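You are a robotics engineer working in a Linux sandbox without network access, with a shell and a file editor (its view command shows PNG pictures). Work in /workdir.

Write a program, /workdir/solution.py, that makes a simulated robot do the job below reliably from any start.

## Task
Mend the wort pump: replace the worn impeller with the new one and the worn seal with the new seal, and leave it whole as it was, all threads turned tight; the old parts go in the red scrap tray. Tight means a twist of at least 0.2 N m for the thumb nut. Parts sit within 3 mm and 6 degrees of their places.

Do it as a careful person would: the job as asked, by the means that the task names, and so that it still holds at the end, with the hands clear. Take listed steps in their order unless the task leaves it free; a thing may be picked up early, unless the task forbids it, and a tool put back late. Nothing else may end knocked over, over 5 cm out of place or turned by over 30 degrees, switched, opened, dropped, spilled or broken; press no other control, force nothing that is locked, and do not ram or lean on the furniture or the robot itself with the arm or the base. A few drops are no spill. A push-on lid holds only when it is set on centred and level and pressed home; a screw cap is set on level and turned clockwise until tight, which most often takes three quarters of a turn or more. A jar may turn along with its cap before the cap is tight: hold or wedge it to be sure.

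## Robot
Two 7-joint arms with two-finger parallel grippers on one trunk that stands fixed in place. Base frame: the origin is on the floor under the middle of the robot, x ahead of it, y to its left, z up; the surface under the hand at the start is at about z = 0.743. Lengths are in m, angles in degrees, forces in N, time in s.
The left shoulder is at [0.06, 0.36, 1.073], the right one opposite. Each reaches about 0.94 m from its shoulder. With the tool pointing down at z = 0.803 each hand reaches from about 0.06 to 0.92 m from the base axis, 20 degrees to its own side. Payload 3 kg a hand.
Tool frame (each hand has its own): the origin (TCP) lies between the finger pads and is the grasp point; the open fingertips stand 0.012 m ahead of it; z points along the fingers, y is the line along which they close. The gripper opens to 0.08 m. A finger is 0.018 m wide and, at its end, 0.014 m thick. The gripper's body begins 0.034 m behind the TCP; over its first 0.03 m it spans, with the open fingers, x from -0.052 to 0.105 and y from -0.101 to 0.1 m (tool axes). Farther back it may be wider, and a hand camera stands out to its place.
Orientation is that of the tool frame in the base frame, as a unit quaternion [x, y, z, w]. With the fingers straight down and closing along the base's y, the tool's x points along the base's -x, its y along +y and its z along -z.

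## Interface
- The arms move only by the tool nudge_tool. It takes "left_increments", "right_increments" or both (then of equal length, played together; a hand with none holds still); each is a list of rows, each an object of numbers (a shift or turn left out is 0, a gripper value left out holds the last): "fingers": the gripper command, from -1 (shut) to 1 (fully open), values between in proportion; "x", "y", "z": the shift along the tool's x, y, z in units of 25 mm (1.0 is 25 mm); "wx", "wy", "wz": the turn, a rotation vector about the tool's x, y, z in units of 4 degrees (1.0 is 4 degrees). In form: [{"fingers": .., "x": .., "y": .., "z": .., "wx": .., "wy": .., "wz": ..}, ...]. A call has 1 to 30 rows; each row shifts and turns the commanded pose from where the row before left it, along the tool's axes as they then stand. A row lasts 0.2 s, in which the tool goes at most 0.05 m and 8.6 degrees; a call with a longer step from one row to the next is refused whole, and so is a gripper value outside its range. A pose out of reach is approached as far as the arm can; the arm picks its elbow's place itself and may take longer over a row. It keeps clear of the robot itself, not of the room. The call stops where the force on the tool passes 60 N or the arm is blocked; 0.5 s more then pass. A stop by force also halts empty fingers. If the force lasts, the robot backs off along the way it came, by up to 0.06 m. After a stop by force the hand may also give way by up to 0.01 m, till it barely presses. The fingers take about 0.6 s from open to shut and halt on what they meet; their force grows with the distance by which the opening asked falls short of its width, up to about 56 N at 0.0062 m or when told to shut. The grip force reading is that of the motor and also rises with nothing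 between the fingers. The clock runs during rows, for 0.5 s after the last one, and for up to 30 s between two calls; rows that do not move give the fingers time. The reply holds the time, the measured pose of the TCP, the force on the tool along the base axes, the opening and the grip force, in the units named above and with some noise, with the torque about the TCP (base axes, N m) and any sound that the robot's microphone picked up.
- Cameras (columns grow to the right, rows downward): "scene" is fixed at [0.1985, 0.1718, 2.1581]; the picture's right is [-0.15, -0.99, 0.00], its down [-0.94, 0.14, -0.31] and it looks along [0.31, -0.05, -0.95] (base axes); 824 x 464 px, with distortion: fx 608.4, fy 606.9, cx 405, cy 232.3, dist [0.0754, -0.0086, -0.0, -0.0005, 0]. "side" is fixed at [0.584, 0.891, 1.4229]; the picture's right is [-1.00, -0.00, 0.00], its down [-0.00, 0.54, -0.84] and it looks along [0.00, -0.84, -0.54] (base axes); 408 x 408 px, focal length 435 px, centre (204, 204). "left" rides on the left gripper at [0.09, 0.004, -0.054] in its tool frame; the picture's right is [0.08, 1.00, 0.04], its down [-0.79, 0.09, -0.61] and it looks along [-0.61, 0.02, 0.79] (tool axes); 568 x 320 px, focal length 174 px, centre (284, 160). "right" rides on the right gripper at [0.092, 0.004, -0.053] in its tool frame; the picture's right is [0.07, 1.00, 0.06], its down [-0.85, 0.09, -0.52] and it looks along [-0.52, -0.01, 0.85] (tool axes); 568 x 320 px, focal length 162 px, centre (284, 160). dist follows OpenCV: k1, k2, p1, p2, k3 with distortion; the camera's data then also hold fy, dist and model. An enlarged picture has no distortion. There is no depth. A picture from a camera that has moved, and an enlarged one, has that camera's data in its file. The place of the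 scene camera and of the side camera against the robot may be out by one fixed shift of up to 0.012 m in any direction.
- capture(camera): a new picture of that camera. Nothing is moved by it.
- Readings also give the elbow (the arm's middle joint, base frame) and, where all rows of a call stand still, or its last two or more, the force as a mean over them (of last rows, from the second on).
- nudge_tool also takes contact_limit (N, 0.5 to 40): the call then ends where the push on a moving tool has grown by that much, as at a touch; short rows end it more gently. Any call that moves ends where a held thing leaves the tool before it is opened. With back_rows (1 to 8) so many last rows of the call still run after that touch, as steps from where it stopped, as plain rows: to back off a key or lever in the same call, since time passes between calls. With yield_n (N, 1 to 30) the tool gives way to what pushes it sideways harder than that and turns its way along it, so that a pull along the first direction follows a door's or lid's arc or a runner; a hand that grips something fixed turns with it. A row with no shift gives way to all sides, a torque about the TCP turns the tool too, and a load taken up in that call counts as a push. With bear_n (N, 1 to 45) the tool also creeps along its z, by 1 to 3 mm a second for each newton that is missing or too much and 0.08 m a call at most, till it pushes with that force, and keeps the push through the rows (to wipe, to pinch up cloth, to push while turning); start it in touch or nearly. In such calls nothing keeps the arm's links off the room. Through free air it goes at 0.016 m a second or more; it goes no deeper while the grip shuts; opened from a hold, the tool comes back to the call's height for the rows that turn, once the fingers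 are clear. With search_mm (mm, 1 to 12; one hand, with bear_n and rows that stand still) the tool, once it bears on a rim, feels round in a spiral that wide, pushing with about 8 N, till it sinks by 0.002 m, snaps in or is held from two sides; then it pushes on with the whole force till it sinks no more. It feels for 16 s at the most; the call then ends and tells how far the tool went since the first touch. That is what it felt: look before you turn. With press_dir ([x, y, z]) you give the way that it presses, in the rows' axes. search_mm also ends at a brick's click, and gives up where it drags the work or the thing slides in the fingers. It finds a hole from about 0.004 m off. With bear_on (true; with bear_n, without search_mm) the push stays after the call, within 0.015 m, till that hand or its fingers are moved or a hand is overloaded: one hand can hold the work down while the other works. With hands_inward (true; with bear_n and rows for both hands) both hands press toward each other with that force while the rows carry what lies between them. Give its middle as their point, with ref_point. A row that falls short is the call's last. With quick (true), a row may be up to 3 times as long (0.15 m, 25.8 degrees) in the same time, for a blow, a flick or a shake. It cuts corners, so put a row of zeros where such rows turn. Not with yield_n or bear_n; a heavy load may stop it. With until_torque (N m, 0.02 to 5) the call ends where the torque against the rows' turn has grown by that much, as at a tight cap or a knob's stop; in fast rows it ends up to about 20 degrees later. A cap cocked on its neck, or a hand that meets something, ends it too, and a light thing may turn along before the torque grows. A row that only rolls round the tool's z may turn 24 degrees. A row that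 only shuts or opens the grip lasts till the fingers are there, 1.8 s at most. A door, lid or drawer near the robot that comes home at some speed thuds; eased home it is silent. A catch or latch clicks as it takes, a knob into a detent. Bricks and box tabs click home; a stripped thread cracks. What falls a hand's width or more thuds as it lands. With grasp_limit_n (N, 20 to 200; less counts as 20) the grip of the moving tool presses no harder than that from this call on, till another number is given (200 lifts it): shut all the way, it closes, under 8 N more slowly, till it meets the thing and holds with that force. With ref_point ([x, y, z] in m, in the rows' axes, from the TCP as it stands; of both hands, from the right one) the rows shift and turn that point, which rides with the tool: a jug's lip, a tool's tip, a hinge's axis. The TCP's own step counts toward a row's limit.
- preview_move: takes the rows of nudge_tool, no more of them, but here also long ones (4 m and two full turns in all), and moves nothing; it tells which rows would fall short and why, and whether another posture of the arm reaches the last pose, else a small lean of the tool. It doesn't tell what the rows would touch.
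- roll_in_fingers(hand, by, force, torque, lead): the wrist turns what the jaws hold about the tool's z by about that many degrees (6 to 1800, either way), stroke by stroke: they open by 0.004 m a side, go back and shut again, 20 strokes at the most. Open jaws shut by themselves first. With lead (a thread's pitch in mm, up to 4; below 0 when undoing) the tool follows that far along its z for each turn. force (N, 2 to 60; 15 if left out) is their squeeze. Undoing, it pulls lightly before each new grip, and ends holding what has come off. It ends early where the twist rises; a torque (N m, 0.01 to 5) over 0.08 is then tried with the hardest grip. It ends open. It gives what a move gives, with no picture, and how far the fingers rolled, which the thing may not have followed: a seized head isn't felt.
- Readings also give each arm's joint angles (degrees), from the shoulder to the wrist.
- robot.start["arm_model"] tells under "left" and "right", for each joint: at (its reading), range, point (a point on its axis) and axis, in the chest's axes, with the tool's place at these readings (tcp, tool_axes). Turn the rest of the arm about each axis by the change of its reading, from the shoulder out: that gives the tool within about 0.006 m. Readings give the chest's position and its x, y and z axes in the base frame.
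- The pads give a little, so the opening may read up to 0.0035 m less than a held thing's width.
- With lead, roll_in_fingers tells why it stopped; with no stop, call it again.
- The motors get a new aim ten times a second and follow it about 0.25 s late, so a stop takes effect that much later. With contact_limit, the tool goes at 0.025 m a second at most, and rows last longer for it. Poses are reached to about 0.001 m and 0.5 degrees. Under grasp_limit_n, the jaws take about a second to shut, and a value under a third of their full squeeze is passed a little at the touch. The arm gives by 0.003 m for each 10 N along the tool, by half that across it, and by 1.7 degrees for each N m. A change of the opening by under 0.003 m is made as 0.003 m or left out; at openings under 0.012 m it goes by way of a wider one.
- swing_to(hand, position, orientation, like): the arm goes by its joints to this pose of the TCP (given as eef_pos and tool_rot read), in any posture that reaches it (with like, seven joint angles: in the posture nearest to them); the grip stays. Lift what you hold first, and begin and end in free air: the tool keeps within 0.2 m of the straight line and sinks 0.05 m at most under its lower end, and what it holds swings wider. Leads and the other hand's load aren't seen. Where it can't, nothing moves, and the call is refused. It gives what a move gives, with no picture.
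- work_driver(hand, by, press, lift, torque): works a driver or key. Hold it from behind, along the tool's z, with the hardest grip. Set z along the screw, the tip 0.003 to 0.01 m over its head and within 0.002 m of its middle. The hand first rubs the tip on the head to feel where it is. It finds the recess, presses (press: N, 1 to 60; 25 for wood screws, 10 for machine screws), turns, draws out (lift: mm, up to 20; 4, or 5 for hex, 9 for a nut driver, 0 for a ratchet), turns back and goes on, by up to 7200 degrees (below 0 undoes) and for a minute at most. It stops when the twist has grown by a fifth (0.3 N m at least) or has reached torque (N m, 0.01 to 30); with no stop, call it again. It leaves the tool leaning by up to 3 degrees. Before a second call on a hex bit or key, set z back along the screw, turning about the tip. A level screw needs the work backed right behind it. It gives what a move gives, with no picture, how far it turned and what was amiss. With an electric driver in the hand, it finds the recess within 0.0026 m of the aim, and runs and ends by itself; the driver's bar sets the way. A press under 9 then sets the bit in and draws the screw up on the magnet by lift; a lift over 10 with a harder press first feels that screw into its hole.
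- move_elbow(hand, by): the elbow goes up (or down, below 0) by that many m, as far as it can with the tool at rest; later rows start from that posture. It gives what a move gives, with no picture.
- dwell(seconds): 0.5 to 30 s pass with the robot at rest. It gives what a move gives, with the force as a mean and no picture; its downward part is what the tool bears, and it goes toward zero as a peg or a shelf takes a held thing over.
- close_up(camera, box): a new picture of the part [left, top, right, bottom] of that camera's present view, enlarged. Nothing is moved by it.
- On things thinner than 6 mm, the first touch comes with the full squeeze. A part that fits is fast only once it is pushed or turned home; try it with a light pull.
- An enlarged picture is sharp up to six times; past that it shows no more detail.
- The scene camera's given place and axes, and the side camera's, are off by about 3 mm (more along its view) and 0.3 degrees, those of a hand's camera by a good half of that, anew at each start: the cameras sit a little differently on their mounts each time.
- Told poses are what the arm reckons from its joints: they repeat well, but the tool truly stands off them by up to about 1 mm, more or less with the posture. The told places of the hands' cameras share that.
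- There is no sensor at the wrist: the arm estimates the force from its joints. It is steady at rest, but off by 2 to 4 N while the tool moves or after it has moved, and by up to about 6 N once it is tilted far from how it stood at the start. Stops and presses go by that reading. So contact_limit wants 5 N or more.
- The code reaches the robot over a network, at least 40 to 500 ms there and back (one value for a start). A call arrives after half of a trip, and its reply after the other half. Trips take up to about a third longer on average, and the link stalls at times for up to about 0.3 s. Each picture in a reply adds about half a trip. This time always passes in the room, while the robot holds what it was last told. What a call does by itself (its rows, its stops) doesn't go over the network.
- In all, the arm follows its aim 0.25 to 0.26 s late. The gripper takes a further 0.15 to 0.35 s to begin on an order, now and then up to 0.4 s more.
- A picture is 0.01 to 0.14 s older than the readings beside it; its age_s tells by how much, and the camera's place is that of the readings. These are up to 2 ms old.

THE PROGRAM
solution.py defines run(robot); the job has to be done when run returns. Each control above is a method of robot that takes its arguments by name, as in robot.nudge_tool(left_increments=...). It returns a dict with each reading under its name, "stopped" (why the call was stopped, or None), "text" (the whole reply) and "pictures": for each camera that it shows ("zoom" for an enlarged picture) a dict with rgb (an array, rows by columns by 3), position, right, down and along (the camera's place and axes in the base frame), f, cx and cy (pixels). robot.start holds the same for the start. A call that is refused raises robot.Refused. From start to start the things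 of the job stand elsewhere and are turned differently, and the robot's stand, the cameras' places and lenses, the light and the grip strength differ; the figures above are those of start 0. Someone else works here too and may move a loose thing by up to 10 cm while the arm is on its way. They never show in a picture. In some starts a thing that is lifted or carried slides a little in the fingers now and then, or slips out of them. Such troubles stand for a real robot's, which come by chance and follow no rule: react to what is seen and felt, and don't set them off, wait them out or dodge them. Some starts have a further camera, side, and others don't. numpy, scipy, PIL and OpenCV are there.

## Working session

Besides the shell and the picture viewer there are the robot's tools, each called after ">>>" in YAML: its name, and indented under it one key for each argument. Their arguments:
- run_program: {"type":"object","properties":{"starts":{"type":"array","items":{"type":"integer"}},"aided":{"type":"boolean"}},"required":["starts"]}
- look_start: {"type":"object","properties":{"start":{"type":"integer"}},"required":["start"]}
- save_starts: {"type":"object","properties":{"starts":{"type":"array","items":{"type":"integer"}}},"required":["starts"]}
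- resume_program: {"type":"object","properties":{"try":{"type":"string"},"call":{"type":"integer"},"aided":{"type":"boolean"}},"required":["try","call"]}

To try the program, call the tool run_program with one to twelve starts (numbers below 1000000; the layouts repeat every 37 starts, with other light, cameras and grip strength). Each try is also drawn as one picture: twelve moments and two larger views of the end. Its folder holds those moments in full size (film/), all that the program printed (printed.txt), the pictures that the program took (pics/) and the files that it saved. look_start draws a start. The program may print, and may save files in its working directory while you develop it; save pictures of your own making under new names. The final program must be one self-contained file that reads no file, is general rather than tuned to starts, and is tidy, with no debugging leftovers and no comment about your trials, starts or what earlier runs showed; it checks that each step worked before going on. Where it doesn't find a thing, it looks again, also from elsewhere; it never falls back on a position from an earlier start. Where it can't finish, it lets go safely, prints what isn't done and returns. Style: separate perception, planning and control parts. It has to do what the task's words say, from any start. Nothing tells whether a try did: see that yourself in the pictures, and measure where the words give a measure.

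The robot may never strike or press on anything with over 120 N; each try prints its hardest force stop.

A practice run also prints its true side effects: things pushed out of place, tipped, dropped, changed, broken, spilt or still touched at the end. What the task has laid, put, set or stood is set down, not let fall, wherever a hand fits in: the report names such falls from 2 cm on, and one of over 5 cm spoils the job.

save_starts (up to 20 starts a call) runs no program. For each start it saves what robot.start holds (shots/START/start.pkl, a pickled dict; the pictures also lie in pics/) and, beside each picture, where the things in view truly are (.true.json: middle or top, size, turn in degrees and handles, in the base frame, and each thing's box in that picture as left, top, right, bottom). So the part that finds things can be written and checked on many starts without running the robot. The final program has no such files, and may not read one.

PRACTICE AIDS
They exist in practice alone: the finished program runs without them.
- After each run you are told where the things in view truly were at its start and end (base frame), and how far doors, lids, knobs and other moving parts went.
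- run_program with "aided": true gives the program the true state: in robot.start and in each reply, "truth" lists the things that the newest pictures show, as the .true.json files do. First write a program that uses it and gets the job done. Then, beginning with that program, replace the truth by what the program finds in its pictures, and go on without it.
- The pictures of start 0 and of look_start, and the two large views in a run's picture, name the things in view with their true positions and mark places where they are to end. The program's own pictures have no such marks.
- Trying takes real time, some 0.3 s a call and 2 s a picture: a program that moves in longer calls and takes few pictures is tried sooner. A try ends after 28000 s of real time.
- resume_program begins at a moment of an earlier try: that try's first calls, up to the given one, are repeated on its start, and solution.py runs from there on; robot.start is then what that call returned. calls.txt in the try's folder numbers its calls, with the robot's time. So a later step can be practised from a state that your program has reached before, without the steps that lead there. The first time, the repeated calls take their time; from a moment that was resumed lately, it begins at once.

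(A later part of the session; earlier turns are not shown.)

>>> run_program:
  starts: [0,1,7]
  aided: true

```text
start 0: the program ran to its end; ended at 885 s after 530 calls; force stops 2, the hardest at 120 N; side effects: pump nut is still touched; picture: runs/039_start0/film.png
truly, at the start (base frame, m): new impeller middle [0.571, 0.304, 0.766], turned 157.0 degrees; new seal middle [0.792, 0.355, 0.761], turned -165.0 degrees; pump cover middle [0.68, 0.163, 0.924], turned -89.0 degrees; thumb nut middle [0.729, 0.147, 0.92], turned 138.0 degrees; thumb nut middle [0.679, 0.223, 0.92], turned -109.0 degrees; thumb nut middle [0.632, 0.145, 0.92], turned 109.0 degrees; worn seal middle [0.68, 0.169, 0.887], turned -89.0 degrees; scrap tray top [0.69, -0.105, 0.748], turned -106.0 degrees
truly, at the end (base frame, m): new impeller middle [0.68, 0.169, 0.886], turned 154.0 degrees; new seal middle [0.68, 0.169, 0.887], turned 178.0 degrees; pump cover middle [0.68, 0.163, 0.924], turned -89.0 degrees; thumb nut middle [0.729, 0.147, 0.921], turned 112.0 degrees; thumb nut middle [0.679, 0.223, 0.921], turned -132.0 degrees; thumb nut middle [0.651, 0.396, 0.765], turned -131.0 degrees; worn impeller middle [0.651, -0.094, 0.77], turned -29.0 degrees; worn seal middle [0.73, -0.122, 0.75], turned -148.0 degrees; scrap tray top [0.69, -0.105, 0.748], turned -106.0 degrees; seal rest middle [0.791, 0.354, 0.751], turned -69.0 degrees; red scrap tray middle [0.69, -0.105, 0.76], turned -106.0 degrees; leaflet middle [1.006, -0.051, 0.882], turned -99.0 degrees
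Gave up, as the left hand was stopped on its way: stopped (left hand): the force on the tool passed its limit at 60 N (the readings are from after the stop); the commanded pose is now the measured one. Not done: put nut 3 on, tighten the nuts, draw the hands back

start 1: the program ran to its end; ended at 523 s after 318 calls; force stops 3, the hardest at 88 N; side effects: none; picture: runs/039_start1/film.png
truly, at the start (base frame, m): new impeller middle [0.561, 0.274, 0.758], turned -103.0 degrees; new seal middle [0.65, 0.441, 0.758], turned 137.0 degrees; pump cover middle [0.638, 0.159, 0.898], turned -92.0 degrees; thumb nut middle [0.681, 0.143, 0.894], turned -92.0 degrees; thumb nut middle [0.64, 0.212, 0.894], turned -92.0 degrees; thumb nut middle [0.594, 0.146, 0.894], turned -92.0 degrees; scrap tray top [0.618, -0.066, 0.742], turned -91.0 degrees; seal rest middle [0.649, 0.444, 0.747], turned -133.0 degrees
truly, at the end (base frame, m): new impeller middle [0.561, 0.274, 0.758], turned -103.0 degrees; new seal middle [0.65, 0.441, 0.758], turned 137.0 degrees; pump cover middle [0.365, -0.045, 0.769], turned -92.0 degrees; thumb nut middle [0.455, 0.23, 0.757], turned 30.0 degrees; thumb nut middle [0.456, 0.096, 0.757], turned 0.0 degrees; thumb nut middle [0.47, 0.334, 0.757], turned 28.0 degrees; worn impeller middle [0.571, -0.066, 0.762], turned -137.0 degrees; worn seal middle [0.645, 0.147, 0.87], turned -93.0 degrees; scrap tray top [0.618, -0.066, 0.742], turned -91.0 degrees; leaflet middle [0.898, 0.101, 0.875], turned -84.0 degrees; red scrap tray middle [0.618, -0.066, 0.754], turned -91.0 degrees; seal rest middle [0.649, 0.444, 0.747], turned -133.0 degrees
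Gave up, as the left hand was stopped on its way: stopped (left hand): the force on the tool passed its limit at 88 N (the readings are from after the stop); the commanded pose is now the measured one. Not done: scrap the worn seal, fit the new impeller, fit the new seal, put the cover on, put nut 1 on, put nut 2 on, put nut 3 on, tighten the nuts, draw the hands back

start 7: the program ran to its end; ended at 426 s after 233 calls; force stops 0; side effects: pump nut is still touched; picture: runs/039_start7/film.png
truly, at the start (base frame, m): new impeller middle [0.692, 0.468, 0.769], turned -141.0 degrees; new seal middle [0.807, 0.518, 0.765], turned -174.0 degrees; pump cover middle [0.672, 0.318, 0.924], turned -75.0 degrees; thumb nut middle [0.723, 0.314, 0.92], turned -75.0 degrees; thumb nut middle [0.657, 0.375, 0.921], turned 12.0 degrees; thumb nut middle [0.63, 0.29, 0.92], turned -75.0 degrees; worn impeller middle [0.671, 0.324, 0.886], turned -75.0 degrees; worn seal middle [0.671, 0.324, 0.887], turned -75.0 degrees; scrap tray top [0.661, 0.004, 0.75], turned -27.0 degrees
truly, at the end (base frame, m): new impeller middle [0.692, 0.468, 0.769], turned -141.0 degrees; new seal middle [0.807, 0.518, 0.765], turned -174.0 degrees; pump cover middle [0.672, 0.318, 0.924], turned -75.0 degrees; thumb nut middle [0.591, 0.514, 0.768], turned 46.0 degrees; thumb nut middle [0.47, 0.364, 0.768], turned -154.0 degrees; thumb nut middle [0.492, 0.227, 0.768], turned 32.0 degrees; worn impeller middle [0.671, 0.324, 0.886], turned -75.0 degrees; worn seal middle [0.671, 0.324, 0.887], turned -75.0 degrees; scrap tray top [0.661, 0.004, 0.75], turned -27.0 degrees; red scrap tray middle [0.661, 0.004, 0.761], turned -27.0 degrees; seal rest middle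 [0.805, 0.517, 0.754], turned -79.0 degrees
Gave up, as the nut 3 slipped out of the fingers. Not done: take nut 3 off, take the cover off, scrap the worn impeller, scrap the worn seal, fit the new impeller, fit the new seal, put the cover on, put nut 1 on, put nut 2 on, put nut 3 on, tighten the nuts, draw the hands back
```

```bash
cd /workdir && ls && wc -l src/*.py dev/* && cat dev/lg.sh dev/mk.sh && ls runs | tail -5
```

```text
__pycache__
dev
pics
runs
shots
solution.py
src
start0
view
   149 src/1_head.py
   191 src/2a_view.py
   273 src/2b_parts.py
   265 src/3_plan.py
   225 src/4_control.py
   262 src/5_handling.py
   301 src/6_job.py
    65 dev/base.py
    47 dev/base2.py
    30 dev/c1.py
    34 dev/devhead.py
    51 dev/dims.py
    27 dev/e1.py
    15 dev/e10.py
    26 dev/e11.py
    27 dev/e12.py
    19 dev/e13.py
    24 dev/e14.py
    36 dev/e15.py
    25 dev/e16.py
    29 dev/e17.py
    18 dev/e18.py
     6 dev/e19.py
    22 dev/e2.py
    12 dev/e20.py
    43 dev/e3.py
    36 dev/e4.py
    41 dev/e5.py
    20 dev/e6.py
    22 dev/e7.py
    25 dev/e8.py
    27 dev/e9.py
     5 dev/ed.py
   127 dev/harness.py
     2 dev/lg.sh
     1 dev/mk.sh
    11 dev/mont.py
    87 dev/off.py
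     1 dev/pr.sh
    23 dev/reach.py
    11 dev/summ.py
     5 dev/t1.py
    25 dev/t10.py
    23 dev/t2.py
    18 dev/t3.py
    18 dev/t4.py
    36 dev/t5.py
    11 dev/t6.py
    13 dev/t7.py
    24 dev/t8.py
    10 dev/t9.py
    14 dev/t_col.py
    13 dev/tile.py
  2871 total
# lg.sh RUNGLOB [from-pattern] [grep]
for r in /workdir/runs/$1; do echo "-- ${r##*/}"; sed -n "/${2:-.}/,\$p" $r/log.txt | grep -E "${3:-.}" | sed 's/  */ /g; s/\[ /[/g; s/ \]/]/g; s/ mv \[0. 0. 0.\]//' | cut -c1-${W:-160}; done
cd /workdir; cat src/*.py dev/harness.py > solution.py; [ -n "$1" ] && printf '%s\n' "$1" >> solution.py; python3 -m py_compile solution.py; python3 -m pyflakes solution.py 2>/dev/null | head
037_start1
038_start1
039_start0
039_start1
039_start7
```

```bash
cd /workdir && cat src/1_head.py src/4_control.py
```

```text
"""Mend the wort pump: new impeller and seal in, worn ones in the scrap tray, cover back on and nuts tight.

After the model of the work come four parts: perception (pictures to places), planning (places to hand poses),
control (hand poses to robot calls) and the job, which strings them together and checks each step.
Lengths are in m and angles in degrees, in the robot's base frame.
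"""
from collections import namedtuple
from functools import cached_property
from itertools import permutations, product

import cv2
import numpy as np
from scipy import ndimage
from scipy.optimize import least_squares
from scipy.spatial.transform import Rotation

# ======================================================================================================
# Model
# ======================================================================================================

# The pump at scale 1; the scale is measured. *_Z are heights over the table.
FLANGE_R, FLANGE_Z, PLATE_R = 0.063, 0.1295, 0.09
SEAT_Z, SPIGOT_R, SPIGOT_Z, PIN_Z = 0.1343, 0.0247, 0.143, 0.156
STUD_CIRCLE, STUD_ANGLES, STUD_Z = 0.05145, np.array([180, 65, -65]), 0.160
IMPELLER_Z, COVER_Z, INLET_R, BORE_R = 0.157, 0.2058, 0.0115, 0.0083
NUT_SEATED_Z, NUT_ENTERED_Z, PITCH = 0.189, 0.195, 0.001

# Each kind of part at scale 1: its size, how wide it is between the fingers and how far below its top it is taken.
Kind = namedtuple('Kind', 'radius height grip_width grip_depth')
NUT = Kind(0.0136, 0.0412, 0.026, 0.002)
COVER = Kind(0.073, 0.0665, 0.023, 0.0152)
IMPELLER = Kind(0.0226, 0.0433, 0.044, 0.0015)
SEAL = Kind(0.030, 0.005, 0.005, -0.0078)

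# The surroundings, which do not scale.
ROUGH_TABLE_Z = 0.743
WORK_MIDDLE, WORK_REACH = (0.68, 0.0), (0.48, 0.85)       # the part of the room ahead that is looked at
REST_H, TRAY_FLOOR, TRAY_H = 0.016, 0.004, 0.033

FINGERTIP = 0.012      # how far the fingertips stand ahead of the TCP
SIDES = ('left', 'right')
UP = np.array([0.0, 0.0, 1.0])

# A hand pose: the TCP, the turn about the vertical and the lean about the fingers' closing line.
Pose = namedtuple('Pose', 'pos yaw lean')
# The scrap tray: the middle of its floor, the heading of its long side and its size.
Tray = namedtuple('Tray', 'middle yaw length width')


class Trouble(Exception):
    """A step did not work."""


class Refusal(Trouble):
    """The robot refused a call."""


class Slipped(Trouble):
    """The part in the hand has left it."""

    def __init__(self, part):
        super().__init__(f'the {part.name} slipped out of the fingers')
        self.part = part


class Pump:
    """The fixed body of the pump: the foot of its axis, its scale and the heading of the cover's outlet."""

    def __init__(self, foot, scale, outlet):
        self.foot, self.scale, self.outlet = foot, scale, outlet

    def axis(self, height):
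        return self.foot + height * self.scale * UP

    def studs(self, height):
        return self.axis(height) + STUD_CIRCLE * self.scale * heading(self.outlet + STUD_ANGLES)


class Part:
    """A loose part as last known: the middle of its top, and its own axes, of which the last points up when it stands."""

    def __init__(self, name, kind, scale, top=None, yaw=0.0, fitted=False):
        self.name, self.kind, self.scale = name, kind, scale
        self.radius, self.height, self.grip_width, self.grip_depth = (scale * size for size in kind)
        self.top, self.axes = top, about_z(yaw)
        self.fitted = fitted        # whether it is in the pump
        self.felt = fitted          # whether its place is known better than one picture can tell

    foot = property(lambda self: self.top - self.height * self.axes[:, 2])
    middle = property(lambda self: (self.top + self.foot) / 2)
    yaw = property(lambda self: bearing(self.axes[:, 0]))
    tilt = property(lambda self: np.degrees(np.arccos(np.clip(self.axes[2, 2], -1, 1))))


def heading(angle):
    """Level unit vectors at these angles from the x axis."""
    angle = np.radians(angle)
    return np.stack([np.cos(angle), np.sin(angle), np.zeros_like(angle)], axis=-1)


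def bearing(vector):
    return float(np.degrees(np.arctan2(vector[1], vector[0])))


def wrap(angle, period=360):
    return (angle + period / 2) % period - period / 2


def unit(vectors):
    return vectors / np.linalg.norm(vectors, axis=-1, keepdims=True)


def at(point, z):
    """The point at height z over or under this one."""
    return np.array([point[0], point[1], z])


def apart(a, b):
    """Level distance."""
    return np.linalg.norm(np.asarray(a)[..., :2] - np.asarray(b)[..., :2], axis=-1)


def about_z(angle):
    return np.column_stack([heading(float(angle)), heading(angle + 90.0), UP])


def about(axis, angle):
    return Rotation.from_rotvec(angle * axis, degrees=True).as_matrix()


def tool_axes(pose):
    return Rotation.from_euler('ZY', [pose.yaw, -pose.lean], degrees=True).as_matrix() @ np.diag([-1.0, 1.0, -1.0])


def shifted(pose, by):
    return pose._replace(pos=pose.pos + by)


def raised(pose, by):
    return shifted(pose, by * UP)


def line(start, end, step, turn):
    """Evenly spaced poses after start, up to end, no more than step and turn apart."""
    count = max(np.linalg.norm(end.pos - start.pos) / step, np.hypot(end.yaw - start.yaw, end.lean - start.lean) / turn)
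    shares = np.linspace(0, 1, int(np.ceil(max(count, 1))) + 1)[1:]
    return [Pose(*(a + (b - a) * share for a, b in zip(start, end))) for share in shares]


# ======================================================================================================
# Control
# ======================================================================================================

FULL_GRIP = 200
TOUCH = 7       # the push that counts as a touch, in N


class Link:
    """Passes calls to the robot and keeps the newest readings."""

    def __init__(self, robot):
        self.robot, self.readings = robot, dict(robot.start)

    def call(self, name, **arguments):
        try:
            reply = getattr(self.robot, name)(**arguments)
        except self.robot.Refused as refusal:
            raise Refusal(f'{name} was refused: {refusal}') from refusal
        self.readings.update(reply)
        return reply


class Arm:
    """Moves one hand. Rows add to the commanded pose, which is not read out, so it is tracked here as the aim."""

    def __init__(self, link, side):
        self.link, self.side = link, side
        chest = np.array(link.readings['chest position'])
        self.reach = Reach(side, chest + link.readings['arm_model'][side]['point'][0])
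        self.hold = None
        self.take_aim()

    def _read(self, name):
        return np.array(self.link.readings[f'{self.side}_{name}'], float)

    pos = property(lambda self: self._read('eef_pos'))
    axes = property(lambda self: Rotation.from_quat(self._read('tool_rot')).as_matrix())
    width = property(lambda self: float(self._read('width')))
    force = property(lambda self: self._read('ft_force'))
    twist = property(lambda self: self._read('torque')[2])

    @property
    def pose(self):
        """The measured pose; the last joint tells which whole turn the yaw is in."""
        axes = self.axes
        roll = self._read('joint angles')[6] * (1 if self.side == 'left' else -1)
        rough = bearing(self.pos - self.reach.shoulder) + roll
        return Pose(self.pos, rough + wrap(bearing(axes[:, 1]) - 90 - rough), np.degrees(np.arcsin(-axes[2, 0])))

    def centred(self, point):
        """The point moved to midway between the fingers, where the middle of a gripped thing must be."""
        closing = heading(self.pose.yaw + 90)
        return point + closing * (closing @ (self.pos - point))

    def take_aim(self):
        """Reckon the next move from where the hand is measured to be."""
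        self.aim, self._aim_axes, self._free_moves = self.pose, self.axes, 0
        if abs(self.aim.lean) < 2:
            self.aim = self.aim._replace(lean=0.0)

    def _trim_aim(self):
        """In free air the hand stands at its aim, give or take friction: average that out over the moves."""
        error = self.pos - self.aim.pos
        self._free_moves = 1 if np.linalg.norm(error) > 0.002 else min(self._free_moves + 1, 8)
        turn = Rotation.from_matrix(self._aim_axes.T @ self.axes).as_rotvec()
        self.aim = shifted(self.aim, error / self._free_moves)
        self._aim_axes = self._aim_axes @ Rotation.from_rotvec(turn / self._free_moves).as_matrix()

    def nudge(self, rows, **options):
        return self._call('nudge_tool', **{f'{self.side}_increments': rows}, **options)

    def _call(self, name, **arguments):
        """Returns why the hand stopped short, or None."""
        reply = self.link.call(name, **arguments)
        stopped = reply['stopped'] or ('out of reach' if 'out of reach' in reply['text'] else None)
        if self.hold:
            part = self.hold.part
            part.top, part.axes = self.hold.placed(self.pos, self.axes)
            if 'left the tool' in (stopped or '') or self.width < 0.4 * part.grip_width:
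                self.hold = None
                self.take_aim()
                raise Slipped(part)
        return stopped

    def follow(self, poses, opening=None, **limits):
        """Go through the poses, a row each. Returns why the hand stopped short, or None."""
        for first in range(0, len(poses), 30):
            rows, pos, axes = [], self.aim.pos, self._aim_axes
            for pose in poses[first:first + 30]:
                shift = axes.T @ (pose.pos - pos) / 0.025
                turn = Rotation.from_matrix(axes.T @ tool_axes(pose)).as_rotvec(degrees=True) / 4
                rows.append(dict(zip(('x', 'y', 'z', 'wx', 'wy', 'wz'), np.round([*shift, *turn], 6).tolist())))
                pos, axes = pose.pos, tool_axes(pose)
            if opening is not None:
                rows[0]['fingers'] = self._fingers(opening)
            stopped = self.nudge(rows, **limits)
            if stopped and "row's line" in stopped and np.linalg.norm(pos - self.aim.pos) > 0.001:
                way = unit(pos - self.aim.pos)
                self.aim = shifted(self.aim, way * (way @ (self.pos - self.aim.pos)))
            elif stopped:
                self.take_aim()
            if stopped:
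                return stopped
            self.aim, self._aim_axes = pose, axes
        return None

    def move(self, pose, step=0.01, turn=8, **options):
        return self.follow(line(self.aim, pose, step, turn), **options)

    def fly(self, corners, opening=None):
        """Go quickly through free air from corner to corner."""
        poses = []
        for start, end in zip([self.aim] + corners, corners):
            poses += line(start, end, 0.04 if end.pos[2] > start.pos[2] - 0.001 else 0.03, 8)
        stopped = self.follow(poses, opening)
        if stopped and np.linalg.norm(self.pos - corners[-1].pos) > 0.005:
            raise Trouble(f'the {self.side} hand was stopped on its way: {stopped}')
        self._trim_aim()

    def travel(self, up, over, goal, opening=None):
        """Fly up, across and down. Long ways go by the joints, since rows alone let the upper arm twist by and by."""
        if apart(up.pos, over.pos) < 0.12:
            return self.fly([up, over, goal], opening)
        self.fly([up], opening)
        try:
            stopped = self._call('swing_to', hand=self.side, position=over.pos.tolist(),
                                 orientation=Rotation.from_matrix(tool_axes(over)).as_quat().tolist(),
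                                 like=[float(angle) for angle in self.reach.posture(over)])
        except Refusal:
            return self.fly(self.reach.sweep(up, over) + [goal])
        self.take_aim()
        if stopped:
            raise Trouble(f'the {self.side} hand was stopped on its way: {stopped}')
        return self.fly([over, goal])

    def creep(self, pose, step=0.004):
        """Go slowly toward the pose. Returns whether something was met."""
        return bool(self.move(pose, step, contact_limit=TOUCH))

    def touch(self, pose):
        """Creep at a pace fit to meet something hard."""
        return self.creep(pose, 0.0018)

    def roll(self, yaw, rise=0.0, **limits):
        """Turn about the vertical, rising evenly. Returns why the hand stopped short, or None."""
        end = raised(self.aim, rise)._replace(yaw=yaw)
        if self.aim.lean:
            return self.move(end, **limits)
        return self.follow([self.aim] + line(self.aim, end, 0.01, 22.5), **limits)

    def push(self, depth):
        """Aim this far below the present aim (above it if negative). Returns whether the hand goes along."""
        before, self._free_moves = self.pos[2], 0
        self.move(raised(self.aim, -depth), step=0.003)
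        return (before - self.pos[2]) / depth > 0.55

    def press(self, z, most):
        """Push down until the hand stalls at about height z. Returns whether it does before it lags by most."""
        while self.pos[2] - self.aim.pos[2] < most:
            before = self.pos[2]
            self.push(np.clip(min(before - z, most - before + self.aim.pos[2]), 0.003, 0.009))
            if before - self.pos[2] < 0.0007 and self.pos[2] < z + 0.002 and self.pos[2] - self.aim.pos[2] > 0.005:
                return self.pos[2] > z - 0.004
        return False

    def ease(self):
        """Stop pushing or pulling."""
        self.move(self.aim._replace(pos=at(self.aim.pos, self.pos[2])))

    def feel_for_hole(self, force, reach_mm):
        """Bear down and feel round in a spiral until the held part sinks."""
        down = -self.axes[2]
        self.nudge([{'x': 0.0}] * 2, bear_n=force, search_mm=reach_mm, press_dir=down.tolist())
        self.take_aim()

    @staticmethod
    def _fingers(opening):
        return float(np.clip(opening / 0.04 - 1, -1, 1))

    def open(self, opening):
        self.hold = None
        self.nudge([{'fingers': self._fingers(opening)}], grasp_limit_n=FULL_GRIP)

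    def shut(self, force=FULL_GRIP):
        """Returns the width of what is held."""
        self.nudge([{'fingers': -1.0}], grasp_limit_n=force)
        return self.width


class Camera:
    """Takes pictures with the scene camera, or with the one on an arm's hand."""

    def __init__(self, link, name, arm=None):
        self.link, self.name, self.arm = link, name, arm
        self.error = np.zeros(3)        # true place less told place; of a hand's camera, in tool axes
        self._lessons = 0
        self.first, self._first_frame = self._view(link.robot.start['pictures'][name]), self._frame()

    def _frame(self):
        return (self.arm.pos, self.arm.axes) if self.arm else (np.zeros(3), np.eye(3))

    def _view(self, picture):
        pos, axes = self._frame()
        return View(picture, axes @ self.error, (pos, axes, self.arm.width) if self.arm else None)

    def learn(self, miss):
        """Take into the mean error that a thing was truly this far from where it was seen."""
        self._lessons += 1
        self.error = self.error + miss @ self._frame()[1] / self._lessons

    def whole(self):
        return self._view(self.link.call('capture', camera=self.name)['pictures'][self.name])

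    def close(self, point, radius):
        """An enlarged view of what lies within radius of the point."""
        (pos, axes), (first_pos, first_axes) = self._frame(), self._first_frame
        point = first_pos + first_axes @ axes.T @ (point - pos)
        size = np.array(self.first.rgb.shape[1::-1])
        half = np.minimum(max(radius * self.first.focal[0] / max(self.first.depth(point), 0.01), size[1] / 12), size / 2)
        middle = np.clip(self.first.pixels(point), half, size - half)
        box = np.round([*(middle - half), *(middle + half)]).astype(int).tolist()
        return self._view(self.link.call('close_up', camera=self.name, box=box)['pictures']['zoom'])
```

```bash
cd /workdir && cat src/5_handling.py
```

```text
# ======================================================================================================
# The job
# ======================================================================================================

SEEN = 0.5          # the share of a part's outline that must be found in a picture
HOVER = 0.06        # how far above a grip the hand looks at the part
TRIES = 5


class Handler:
    """Finds, takes, carries and sets down parts with either hand. One hand works at a time; the other rests."""

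    def __init__(self, robot):
        link = Link(robot)
        self.arms = {side: Arm(link, side) for side in SIDES}
        self.cameras = {side: Camera(link, side, arm) for side, arm in self.arms.items()}
        self.scene = Camera(link, 'scene')
        self.bench = None

    def reaches(self, first):
        return [first.reach] + [arm.reach for arm in self.arms.values() if arm is not first]

    def nearest_arm(self, points):
        return min(self.arms.values(), key=lambda arm: apart(points, arm.reach.shoulder).max())

    def rest(self, but=None):
        for arm in self.arms.values():
            if arm is not but and apart(arm.pos, arm.reach.rest().pos) > 0.03:
                arm.travel(*plan_path(arm.reach, arm.aim, arm.reach.rest(), self.bench))

    def go(self, arm, goal, opening=None):
        self.rest(but=arm)
        arm.travel(*plan_path(arm.reach, arm.aim, arm.reach.nearest(goal), self.bench, arm.hold), opening)

    # ---- Looking

    def calibrate(self):
        """Draw both hands back and see by their fingers how their cameras sit."""
        for side, arm in self.arms.items():
            camera, rest = self.cameras[side], arm.reach.rest()
            for yaw in (0, 40, -40):
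                arm.fly([rest._replace(yaw=yaw)], 0.08)
                error = camera_error(camera.close(arm.pos, 0.036))
                if error is not None:
                    camera.error = camera.error + error
                    break

    def survey(self):
        """Find the pump, the tray and the room on the table. Returns the tops of the nuts."""
        for guess in pump_candidates(self.scene.whole()):
            view = self.scene.close(guess.axis(0.17), 0.1)
            found = measure_pump([view], guess, 0.008, 0)
            if found:
                break
        else:
            raise Trouble('the pump was not seen')
        rough = found[0]
        self.map_bench(rough)
        self.bench.parts = [Part('cover', COVER, rough.scale, rough.axis(COVER_Z + 0.02))]
        arm, views = self.nearest_arm(rough.studs(0)), []
        for yaw in sorted(arm.reach.yaws(rough.foot, 120, rough.outlet + 60), reverse=arm.side == 'left'):
            self.go(arm, Pose(rough.axis(COVER_Z) + 0.07 * UP, yaw, 0.0), 0.08)
            views.append(self.cameras[arm.side].close(rough.axis(NUT_SEATED_Z), 0.065))
        found = measure_pump(views, rough, 0.028, 0.028)
        if not found:
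            raise Trouble('the pump could not be measured')
        pump, knobs = found
        table_z = self.touch_table(arm, pump.foot[2])
        pump = Pump(at(pump.foot, table_z), (pump.axis(COVER_Z)[2] - table_z) / COVER_Z, pump.outlet)
        self.scene.error = self.scene.error + fixed_camera_error(view, rough, pump)
        self.map_bench(pump)
        return knobs

    def map_bench(self, pump):
        self.rest()
        views = [self.scene.whole()] + [camera.first for camera in self.cameras.values()]
        tray = next(filter(None, (find_tray(view, pump) for view in views)), None)
        if not tray:
            raise Trouble('the scrap tray was not seen')
        floor = box_of_shifts((tray.length / 2 - 0.01, tray.width / 2 - 0.01, 0), 0.02) @ about_z(tray.yaw).T
        known = [(*point, 0.005) for point in tray.middle + floor + TRAY_H * UP]
        self.bench = Bench(pump, tray, [], *map_table(views, pump, known + [(*pump.axis(COVER_Z), PLATE_R * pump.scale)]))

    def touch_table(self, arm, z):
        """The table's height, felt with the fingertips near the height at which it was seen."""
        for spot in plan_spots([arm.reach], Part('fingers', NUT, 1), self.bench):
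            pose = Pose(at(spot, z + FINGERTIP), bearing(spot - arm.reach.shoulder), 0.0)
            self.go(arm, raised(pose, HOVER), 0.02)
            if not arm.creep(raised(pose, 0.008)):
                arm.touch(raised(pose, -0.012))
            if not arm.push(0.004) and abs(arm.pos[2] - pose.pos[2]) < 0.008:
                return arm.pos[2] - FINGERTIP
        raise Trouble('the table was not felt where it was seen')

    def accept(self, part, sightings):
        """Take the best sighting that is not another part of the same kind as the part's place; False if none."""
        others = [other.top for other in self.bench.parts if other is not part and other.kind is part.kind]
        for top, axes, support in sightings:
            if support > SEEN and all(np.linalg.norm(top - other) > part.radius for other in others):
                part.top, part.axes, part.felt = top, axes, False
                return True
        return False

    def sight(self, arm, part):
        """Look at a part from the hand that hovers over it. Returns whether it is there."""
        view = self.cameras[arm.side].close(part.middle, part.radius + 0.03)
        if part.kind is SEAL:
            return self.accept(part, find_ring(view, part, part.top))
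        return self.accept(part, find_upright(view, part, part.top, 0.025))

    def confirm(self, arm, part, learn=False):
        """Sight a part; where its place was known by touch and it is seen near there, that place stands.

        With learn, the difference is put down to the camera.
        """
        top, axes, felt = part.top, part.axes, part.felt
        if not self.sight(arm, part):
            return False
        if felt and apart(top, part.top) < (0.005 if learn else 0.002):
            if learn:
                self.cameras[arm.side].learn(top - part.top)
            part.top, part.felt = top, True
            if part.kind is NUT or np.abs(axes - part.axes).max() < 0.025:
                part.axes = axes
        return True

    def search(self, part):
        """Look all over the table for a part, beginning where it was last known."""
        bench, reach = self.bench, 0.13
        near = bench.pump.foot if part.top is None else part.top
        self.rest()
        middles = near + box_of_shifts((0.55, 0.8, 0), 2 * reach)
        for middle in sorted(middles, key=lambda point: apart(point, near)):
            if np.abs(bench.spots - middle)[:, :2].max(axis=1).min() < reach + 0.08:
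                view = self.scene.close(at(middle, bench.table_z), reach + 0.05)
                if self.accept(part, find_upright(view, part, at(middle, bench.table_z + part.height), reach + 0.01)):
                    return
        raise Trouble(f'the {part.name} was not found')

    def gauge(self, arm):
        """See how the held part sits, and follow what it has slid in the fingers since the last look."""
        part, before = arm.hold.part, arm.hold.seen
        view = self.cameras[arm.side].close(part.middle, part.radius + 0.02)
        top, axes, support = find_held(view, part, part.top, part.axes)[0]
        if support < SEEN:
            return
        if part.kind is SEAL:
            part.top, part.axes = top, axes
        elif before:
            shift, swing = top - arm.pos - arm.axes @ before[0], axes @ (arm.axes @ before[1]).T
            if max(np.linalg.norm(shift), part.height * np.linalg.norm(swing[:2, 2])) < 0.0008:
                return
            part.top, part.axes = part.top + shift, swing @ part.axes
        arm.hold = Hold(part, arm.pos, arm.axes, ((top - arm.pos) @ arm.axes, arm.axes.T @ axes))

    def check_tray(self, arm):
        """Look at the tray from the hand that hovers over it. Returns whether it is still in its place."""
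        bench = self.bench
        tray = find_tray(self.cameras[arm.side].whole(), bench.pump, bench.tray)
        if tray and apart(tray.middle, bench.tray.middle) < 0.015:
            return True
        arm.travel(*plan_path(arm.reach, arm.aim, arm.reach.rest(), bench, arm.hold))
        tray = find_tray(self.scene.whole(), bench.pump, bench.tray)
        if not tray:
            raise Trouble('the scrap tray was not seen')
        shift = tray.middle - bench.tray.middle
        for part in bench.parts:
            part.top = part.top + shift * in_tray(part, bench.tray)
        bench.tray = tray
        return False

    # ---- Moving parts

    def grasp(self, arm, part, grip, force=FULL_GRIP):
        """Go down to the grip and shut. Returns whether the part is held; if not, the hand is open above it again."""
        above = arm.aim
        arm.move(raised(grip, 0.035))
        arm.creep(grip)
        if arm.pos[2] < grip.pos[2] + 0.003 and -0.003 < arm.shut(force) - part.grip_width < 0.004:
            if part.kind is not SEAL:
                part.top = arm.centred(part.top)
            arm.hold = Hold(part, arm.pos, arm.axes)
            self.gauge(arm)
            return True
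        arm.open(opening_for(part))
        arm.move(above)
        return False

    def seize(self, part, first, lean=0, cost=None):
        """Grip a part where it stands, with this arm if that can. Returns the arm that holds it."""
        for _ in range(TRIES):
            reach, grip = plan_grip(self.reaches(first), part, self.bench, lean, cost)
            arm, planned = self.arms[reach.side], part.top
            self.go(arm, raised(grip, HOVER), opening_for(part))
            if not self.confirm(arm, part):
                self.search(part)
            elif apart(planned, part.top) < 0.012:
                grip = amend_grip(reach, part, self.bench, grip)
                if grip and self.grasp(arm, part, grip):
                    return arm
        raise Trouble(f'the {part.name} could not be gripped')

    def bring(self, part, arm, lean=0, cost=None):
        """Get a part into this hand with about this lean, if need be by way of a place that is handier."""
        for _ in range(TRIES):
            taker = self.seize(part, arm, lean, cost)
            if taker is arm and abs(arm.hold.lean - lean) < 8:
                return
            self.park(taker, [taker.reach, arm.reach])
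        raise Trouble(f'the {part.name} could not be got into the {arm.side} hand')

    def let_go(self, arm, opening=None):
        """Stop pressing, open and rise."""
        opening = opening or opening_for(arm.hold.part)
        arm.ease()
        arm.open(opening)
        arm.fly([raised(arm.aim, 0.005), raised(arm.aim, 0.015), arm.reach.nearest(raised(arm.aim, HOVER))])

    def set_down(self, arm, pose):
        """Stand the held part where this pose was to put it, and see that it is there."""
        part = arm.hold.part
        foot = arm.hold.placed(pose.pos, tool_axes(pose))[0] - arm.hold.depth * UP
        self.gauge(arm)
        pose = arm.hold.pose_for(foot + arm.hold.depth * UP, pose.yaw)
        arm.move(raised(pose, 0.03))
        if arm.creep(raised(pose, 0.012)):
            raise Trouble(f'something is in the way of the {part.name}')
        arm.touch(raised(pose, -0.015))
        self.let_go(arm)
        part.top, part.axes, part.felt = at(part.foot, foot[2] + part.height), about_z(part.yaw), part.kind is not SEAL
        if not self.confirm(arm, part, learn=True):
            self.search(part)

    def park(self, arm, reaches):
        """Stand the held part on the table where these arms can take it."""
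        for spot in plan_spots(reaches, arm.hold.part, self.bench):
            pose = plan_set_down(arm.reach, arm.hold, arm.aim.yaw, [spot], self.bench)
            if pose:
                self.go(arm, raised(pose, HOVER))
                return self.set_down(arm, pose)
        raise Trouble(f'no room to put the {arm.hold.part.name} down')

    def scrap(self, part):
        """Put a part into the tray, from the hand that holds it or from the table."""
        for _ in range(TRIES):
            nearest = self.nearest_arm(self.bench.tray.middle)
            arm = next((arm for arm in self.arms.values() if arm.hold), None)
            if not arm and in_tray(part, self.bench.tray):
                return
            arm = arm or self.seize(part, nearest)
            for look in (True, False):
                pose = plan_set_down(arm.reach, arm.hold, arm.aim.yaw, tray_places(self.bench.tray), self.bench)
                if not pose:
                    self.park(arm, [arm.reach, nearest.reach])
                    break
                self.go(arm, raised(pose, HOVER))
                if not look or self.check_tray(arm):
                    self.set_down(arm, pose)
                    break
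        raise Trouble(f'the {part.name} did not get into the tray')
```

```bash
cd /workdir && cat src/6_job.py
```

```text
TIGHT = 0.55        # the twist reading at which a nut counts as tight, in N m; the wrist's own friction is part of it
NUT_GRIP = 30       # the squeeze for running a nut down: the pads slip before the thread is strained, in N


class Repair:
    """The steps of the job."""

    def __init__(self, robot):
        self.hands = Handler(robot)
        self.parts, self.seats = {}, {}     # by name; a seat is the top and yaw that a part has in the pump

    bench = property(lambda self: self.hands.bench)
    pump = property(lambda self: self.bench.pump)
    fitter = property(lambda self: self.hands.nearest_arm(self.pump.studs(0)))

    def steps(self):
        nuts = [f'nut {number}' for number in (1, 2, 3)]
        return ([('survey the table', self.survey)]
                + [(f'take {nut} off', self.remove_nut, nut) for nut in nuts]
                + [('take the cover off', self.remove_cover),
                   ('scrap the worn impeller', self.scrap_impeller), ('scrap the worn seal', self.scrap_seal),
                   ('fit the new impeller', self.fit_impeller), ('fit the new seal', self.fit_seal),
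                   ('put the cover on', self.fit_cover)]
                + [(f'put {nut} on', self.fit_nut, nut) for nut in nuts]
                + [('tighten the nuts', self.tighten, nuts), ('draw the hands back', self.hands.rest)])

    def survey(self):
        self.hands.calibrate()
        knobs = self.hands.survey()
        pump = self.pump
        fitted = [(f'nut {index + 1}', NUT, top) for index, top in enumerate(knobs)]
        fitted += [('cover', COVER, pump.axis(COVER_Z)), ('worn impeller', IMPELLER, pump.axis(IMPELLER_Z)),
                   ('worn seal', SEAL, pump.axis(SEAT_Z + SEAL.height))]
        self.bench.parts = [Part(name, kind, pump.scale, top, pump.outlet, True) for name, kind, top in fitted]
        for part in (Part('new impeller', IMPELLER, pump.scale), Part('new seal', SEAL, pump.scale)):
            self.hands.search(part)
            self.bench.parts.append(part)
        self.parts = {part.name: part for part in self.bench.parts}
        self.parts['worn impeller'].axes = about_z(pump.outlet + 30)
        seal = self.parts['new seal']
        seal.top = self.hands.scene.first.at_height(seal.top, seal.top[2] + REST_H)
        self.bench.clutter = np.vstack([self.bench.clutter[apart(self.bench.clutter, seal.top) > 0.075],
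                                        (*at(seal.top, self.bench.table_z), 0.055)])
        self.bench.clutter = self.bench.clutter[apart(self.bench.clutter, self.parts['new impeller'].top) > 0.06]

    # ---- Nuts

    def reach_for_nut(self, nut, undoing):
        """Plan the strokes and bring the open fingers round the knob, ready for the first."""
        strokes = plan_strokes(self.hands.reaches(self.fitter), nut.top, self.bench.posts(nut))
        arm = self.hands.arms[strokes.reach.side]
        grip = Pose(nut.top - nut.grip_depth * UP, strokes.low if undoing else strokes.high, strokes.lean)
        self.hands.go(arm, raised(grip, 0.035), nut.grip_width + 0.008)
        arm.move(raised(grip, 0.02))
        if arm.creep(raised(grip, 0.004)):
            raise Trouble(f'the fingers did not get round {nut.name}')
        return arm, strokes

    @staticmethod
    def grip_nut(arm, nut, yaw, force):
        """Turn the open fingers back to this yaw and shut them on the knob."""
        if arm.aim.yaw != yaw:
            arm.roll(yaw)
        arm.move(arm.aim._replace(pos=nut.top - nut.grip_depth * UP))
        if abs(arm.shut(force) - nut.grip_width) > 0.003:
            raise Trouble(f'{nut.name} is not between the fingers')
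        nut.top = arm.centred(nut.top)

    @staticmethod
    def release_nut(arm, nut):
        nut.top = arm.centred(nut.top)
        arm.open(nut.grip_width + 0.008)
        arm.fly([arm.aim._replace(pos=nut.top + 0.003 * UP)])

    def remove_nut(self, name):
        nut, entered = self.parts[name], self.pump.axis(NUT_ENTERED_Z)[2]
        if not nut.fitted:
            return
        arm, (_, _, low, high) = self.reach_for_nut(nut, True)
        for _ in range(int(12 * 360 / (high - low))):
            self.grip_nut(arm, nut, low, FULL_GRIP)
            rise = np.clip(entered - nut.top[2], 0, PITCH * (high - low) / 360)
            arm.roll(high, rise)
            nut.top = nut.top + rise * UP
            if arm.push(-0.004) and arm.push(-0.008):
                break
            self.release_nut(arm, nut)
        else:
            raise Trouble(f'{name} does not come off')
        self.seats[name] = at(nut.top, entered), 0.0
        nut.top, nut.fitted = arm.pos + nut.grip_depth * UP, False
        arm.hold = Hold(nut, arm.pos, arm.axes)
        arm.move(raised(arm.aim, 0.025))
        self.hands.gauge(arm)
        self.hands.park(arm, [arm.reach])

    def fit_nut(self, name):
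        nut, (seat, _) = self.parts[name], self.seats[name]
        if not nut.fitted:
            reach, lean, _, high = plan_strokes(self.hands.reaches(self.fitter), seat, self.bench.posts(nut))
            arm = self.hands.arms[reach.side]
            self.hands.bring(nut, arm, lean)
            self.hands.go(arm, raised(arm.hold.pose_for(seat, high), 0.06))
            self.hands.gauge(arm)
            _, _, low, high = plan_strokes([reach], seat, self.bench.posts(nut), [arm.hold.lean])
            self.enter(arm, arm.hold.pose_for(seat, high), 0.003, 10)
            arm.follow([raised(arm.hold.pose_for(nut.top, yaw), -0.002 - PITCH * (high - yaw) / 360)
                        for yaw in np.arange(high, low, -8)], until_torque=0.45)
            if arm.push(-0.008):
                raise Trouble(f'{name} did not catch its thread')
            nut.top, nut.axes, nut.fitted = seat - PITCH * (high - arm.aim.yaw) / 360 * UP, np.eye(3), True
            self.release_nut(arm, nut)
        self.wind_down(nut, self.pump.axis(NUT_SEATED_Z)[2] + 0.002)

    def wind_down(self, nut, z):
        """Turn a nut clockwise until by count its top is at height z, or it is tight. Returns whether it is tight."""
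        arm, (_, _, low, high) = self.reach_for_nut(nut, False)
        counted, lowest, tight = nut.top[2], self.pump.axis(NUT_SEATED_Z)[2], False
        while counted > z and not tight:
            self.grip_nut(arm, nut, high, NUT_GRIP)
            if arm.roll(low, -PITCH * (high - low) / 360, until_torque=0.4) or counted < lowest + PITCH:
                tight = self.is_tight(arm)
            counted -= PITCH * (high - arm.aim.yaw) / 360
            nut.top = at(nut.top, max(counted, lowest))
            self.release_nut(arm, nut)
        return tight

    @staticmethod
    def is_tight(arm):
        """Try the gripped nut degree by degree with the hardest grip."""
        arm.shut()
        for _ in range(6):
            arm.move(arm.aim._replace(yaw=arm.aim.yaw - 1))
            if arm.twist > TIGHT:
                return True
        return False

    def tighten(self, names):
        """Turn each nut tight, then try them all again, as the cover may have settled."""
        loose = nuts = [self.parts[name] for name in names]
        for _ in range(TRIES):
            for nut in loose:
                if not self.wind_down(nut, self.pump.axis(NUT_SEATED_Z)[2] - 0.008):
                    raise Trouble(f'{nut.name} does not get tight')
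            loose = []
            for nut in nuts:
                arm, strokes = self.reach_for_nut(nut, False)
                self.grip_nut(arm, nut, strokes.high, FULL_GRIP)
                loose += [] if self.is_tight(arm) else [nut]
                self.release_nut(arm, nut)
            if not loose:
                return
        raise Trouble('the nuts keep coming loose')

    # ---- Cover and impeller

    def enter(self, arm, home, depth, force):
        """Lower the held part toward its home pose, feeling for the way in, until it is less than depth above it."""
        self.hands.go(arm, raised(home, depth + 0.02))
        arm.touch(raised(home, -0.004))
        if arm.pos[2] > home.pos[2] + depth:
            arm.push(0.003)
        if arm.pos[2] > home.pos[2] + depth:
            arm.feel_for_hole(force, 5)
        if not home.pos[2] - 0.003 < arm.pos[2] < home.pos[2] + depth:
            raise Trouble(f'the {arm.hold.part.name} does not find its way in')

    def over_seat(self, part, period):
        """Carry the held part over its seat and see how it sits in the hand. Returns the hand's pose for home."""
        arm, (top, yaw) = self.fitter, self.seats[part.name]
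        poses = [arm.hold.pose_for(top, turned) for turned in arm.reach.yaws(top, period, yaw - arm.hold.turn)]
        home = best_pose(arm.reach, poses, self.bench.posts(part), opening_for(part))
        if not home:
            raise Trouble(f'the {part.name} sits badly in the hand')
        self.hands.go(arm, raised(home, 0.07))
        self.hands.gauge(arm)
        return arm.hold.pose_for(top, home.yaw + wrap(yaw - arm.hold.turn - home.yaw, period))

    def cover_grip_cost(self, pose):
        """The camera should face the cover's three lugs, and the wrist must have that turn over the pump too."""
        turn = wrap(pose.yaw - self.parts['cover'].yaw)
        over = [Pose(self.pump.foot, yaw, 0.0) for yaw in self.fitter.reach.yaws(self.pump.foot, 360, self.pump.outlet + turn)]
        return abs(turn) / 60 if over and self.fitter.reach.strain(over[0]) < 0.93 else np.inf

    def draw_off(self, part, height, cost=None):
        """Grip a part of the pump, note its seat and pull it straight up."""
        arm = self.hands.seize(part, self.fitter, cost=cost)
        seat = part.top, part.yaw
        if arm.move(raised(arm.aim, height), step=0.004) or arm.aim.pos[2] - arm.pos[2] > 0.003:
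            raise Trouble(f'the {part.name} does not come off')
        part.fitted = False
        return arm, seat

    def remove_cover(self):
        if self.parts['cover'].fitted:
            arm, self.seats['cover'] = self.draw_off(self.parts['cover'], 0.035, self.cover_grip_cost)
            self.hands.park(arm, [arm.reach])

    def fit_cover(self):
        arm, cover = self.fitter, self.parts['cover']
        self.hands.bring(cover, arm, cost=self.cover_grip_cost)
        home = self.over_seat(cover, 360)
        self.enter(arm, home, 0.005, 20)
        if not arm.press(home.pos[2], 0.02):
            raise Trouble('the cover does not go home')
        self.hands.let_go(arm)
        cover.fitted = True

    def scrap_impeller(self):
        worn = self.parts['worn impeller']
        if worn.fitted:
            _, self.seats['new impeller'] = self.draw_off(worn, 0.08)
        self.hands.scrap(worn)

    def fit_impeller(self):
        arm, impeller = self.fitter, self.parts['new impeller']
        self.hands.bring(impeller, arm)
        home = self.over_seat(impeller, 60)
        self.enter(arm, home, impeller.height - 0.002, 30)
        if not arm.press(home.pos[2], 0.027):
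            raise Trouble('the new impeller does not go home')
        self.hands.let_go(arm)
        impeller.fitted = True

    # ---- Seals

    def over_spigot(self, across, height):
        """The fitter's pose with its fingertips at this height of the pump, either side of the axis in this direction."""
        reach, point = self.fitter.reach, self.pump.axis(height) + FINGERTIP * UP
        return min((Pose(point, yaw, 0.0) for yaw in reach.yaws(point, 180, across + 90)), key=reach.strain)

    def unseat_seal(self, seal):
        """Lift the seal by its rim and shove it sideways, so that it hangs on the spigot and its wall can be gripped."""
        arm, across = self.fitter, self.pump.outlet + 22
        grip, way = self.over_spigot(across, SEAT_Z), heading(across)
        self.hands.go(arm, raised(grip, 0.04), 2 * seal.radius + 0.009)
        arm.creep(grip)
        arm.shut(30)
        arm.move(raised(arm.aim, 0.0105 * seal.scale), step=0.005)
        arm.move(shifted(arm.aim, 0.006 * way), step=0.005)
        arm.open(2 * seal.radius + 0.004)
        arm.move(shifted(arm.aim, 0.015 * way), step=0.003)
        arm.move(shifted(arm.aim, -0.002 * way))
        arm.move(raised(arm.aim, HOVER))

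    def scrap_seal(self):
        arm, seal = self.fitter, self.parts['worn seal']
        for _ in range(2 * TRIES):
            if not seal.fitted:
                return self.hands.scrap(seal)
            grip = plan_perched_grip(arm.reach, seal, self.bench)
            if grip:
                self.hands.go(arm, raised(grip, HOVER), opening_for(seal))
                seal.fitted = not self.hands.grasp(arm, seal, grip)
            else:
                self.unseat_seal(seal)
            if arm.hold:
                arm.move(raised(arm.aim, 0.045))
            elif not self.hands.sight(arm, seal):
                raise Trouble('the worn seal was not seen')
        raise Trouble('the worn seal does not come off')

    def fit_seal(self):
        arm, seal, impeller = self.fitter, self.parts['new seal'], self.parts['new impeller']
        self.hands.bring(seal, arm)
        top = impeller.top + (FINGERTIP + 0.0008 + seal.grip_depth) * UP
        poses = [arm.hold.pose_for(top, yaw) for yaw in arm.reach.yaws(top, 10)]
        pose = best_pose(arm.reach, poses, self.pump_studs(), 0.012)
        self.hands.go(arm, raised(pose, 0.025))
        self.hands.gauge(arm)
        pose = arm.hold.pose_for(top, pose.yaw)
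        arm.move(raised(pose, 0.012))
        arm.creep(pose._replace(pos=at(pose.pos, impeller.top[2] + FINGERTIP + 0.0008)))
        self.hands.let_go(arm, 0.012)
        seal.top = self.pump.axis(SPIGOT_Z)
        if not self.hands.sight(arm, seal):
            raise Trouble('the new seal was not seen on the pump')
        for across in (90, 30, 150):
            home = self.over_spigot(self.pump.outlet + across, SEAT_Z + SEAL.height)
            self.hands.go(arm, raised(home, 0.03), 2 * seal.radius - 0.007)
            arm.touch(home)
            if not arm.press(home.pos[2], 0.026):
                raise Trouble('the new seal does not go home')
        seal.top, seal.axes, seal.fitted = self.pump.axis(SEAT_Z + SEAL.height), np.eye(3), True

    def pump_studs(self):
        return np.column_stack([self.pump.studs(STUD_Z), np.full(3, 0.003)])


def run(robot):
    repair = Repair(robot)
    steps = repair.steps()
    while steps:
        _, step, *arguments = steps[0]
        try:
            step(*arguments)
        except Trouble as trouble:
            print(f'Gave up, as {trouble}. Not done:', ', '.join(step[0] for step in steps))
            return
        steps.pop(0)
    print('The pump is mended.')
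```

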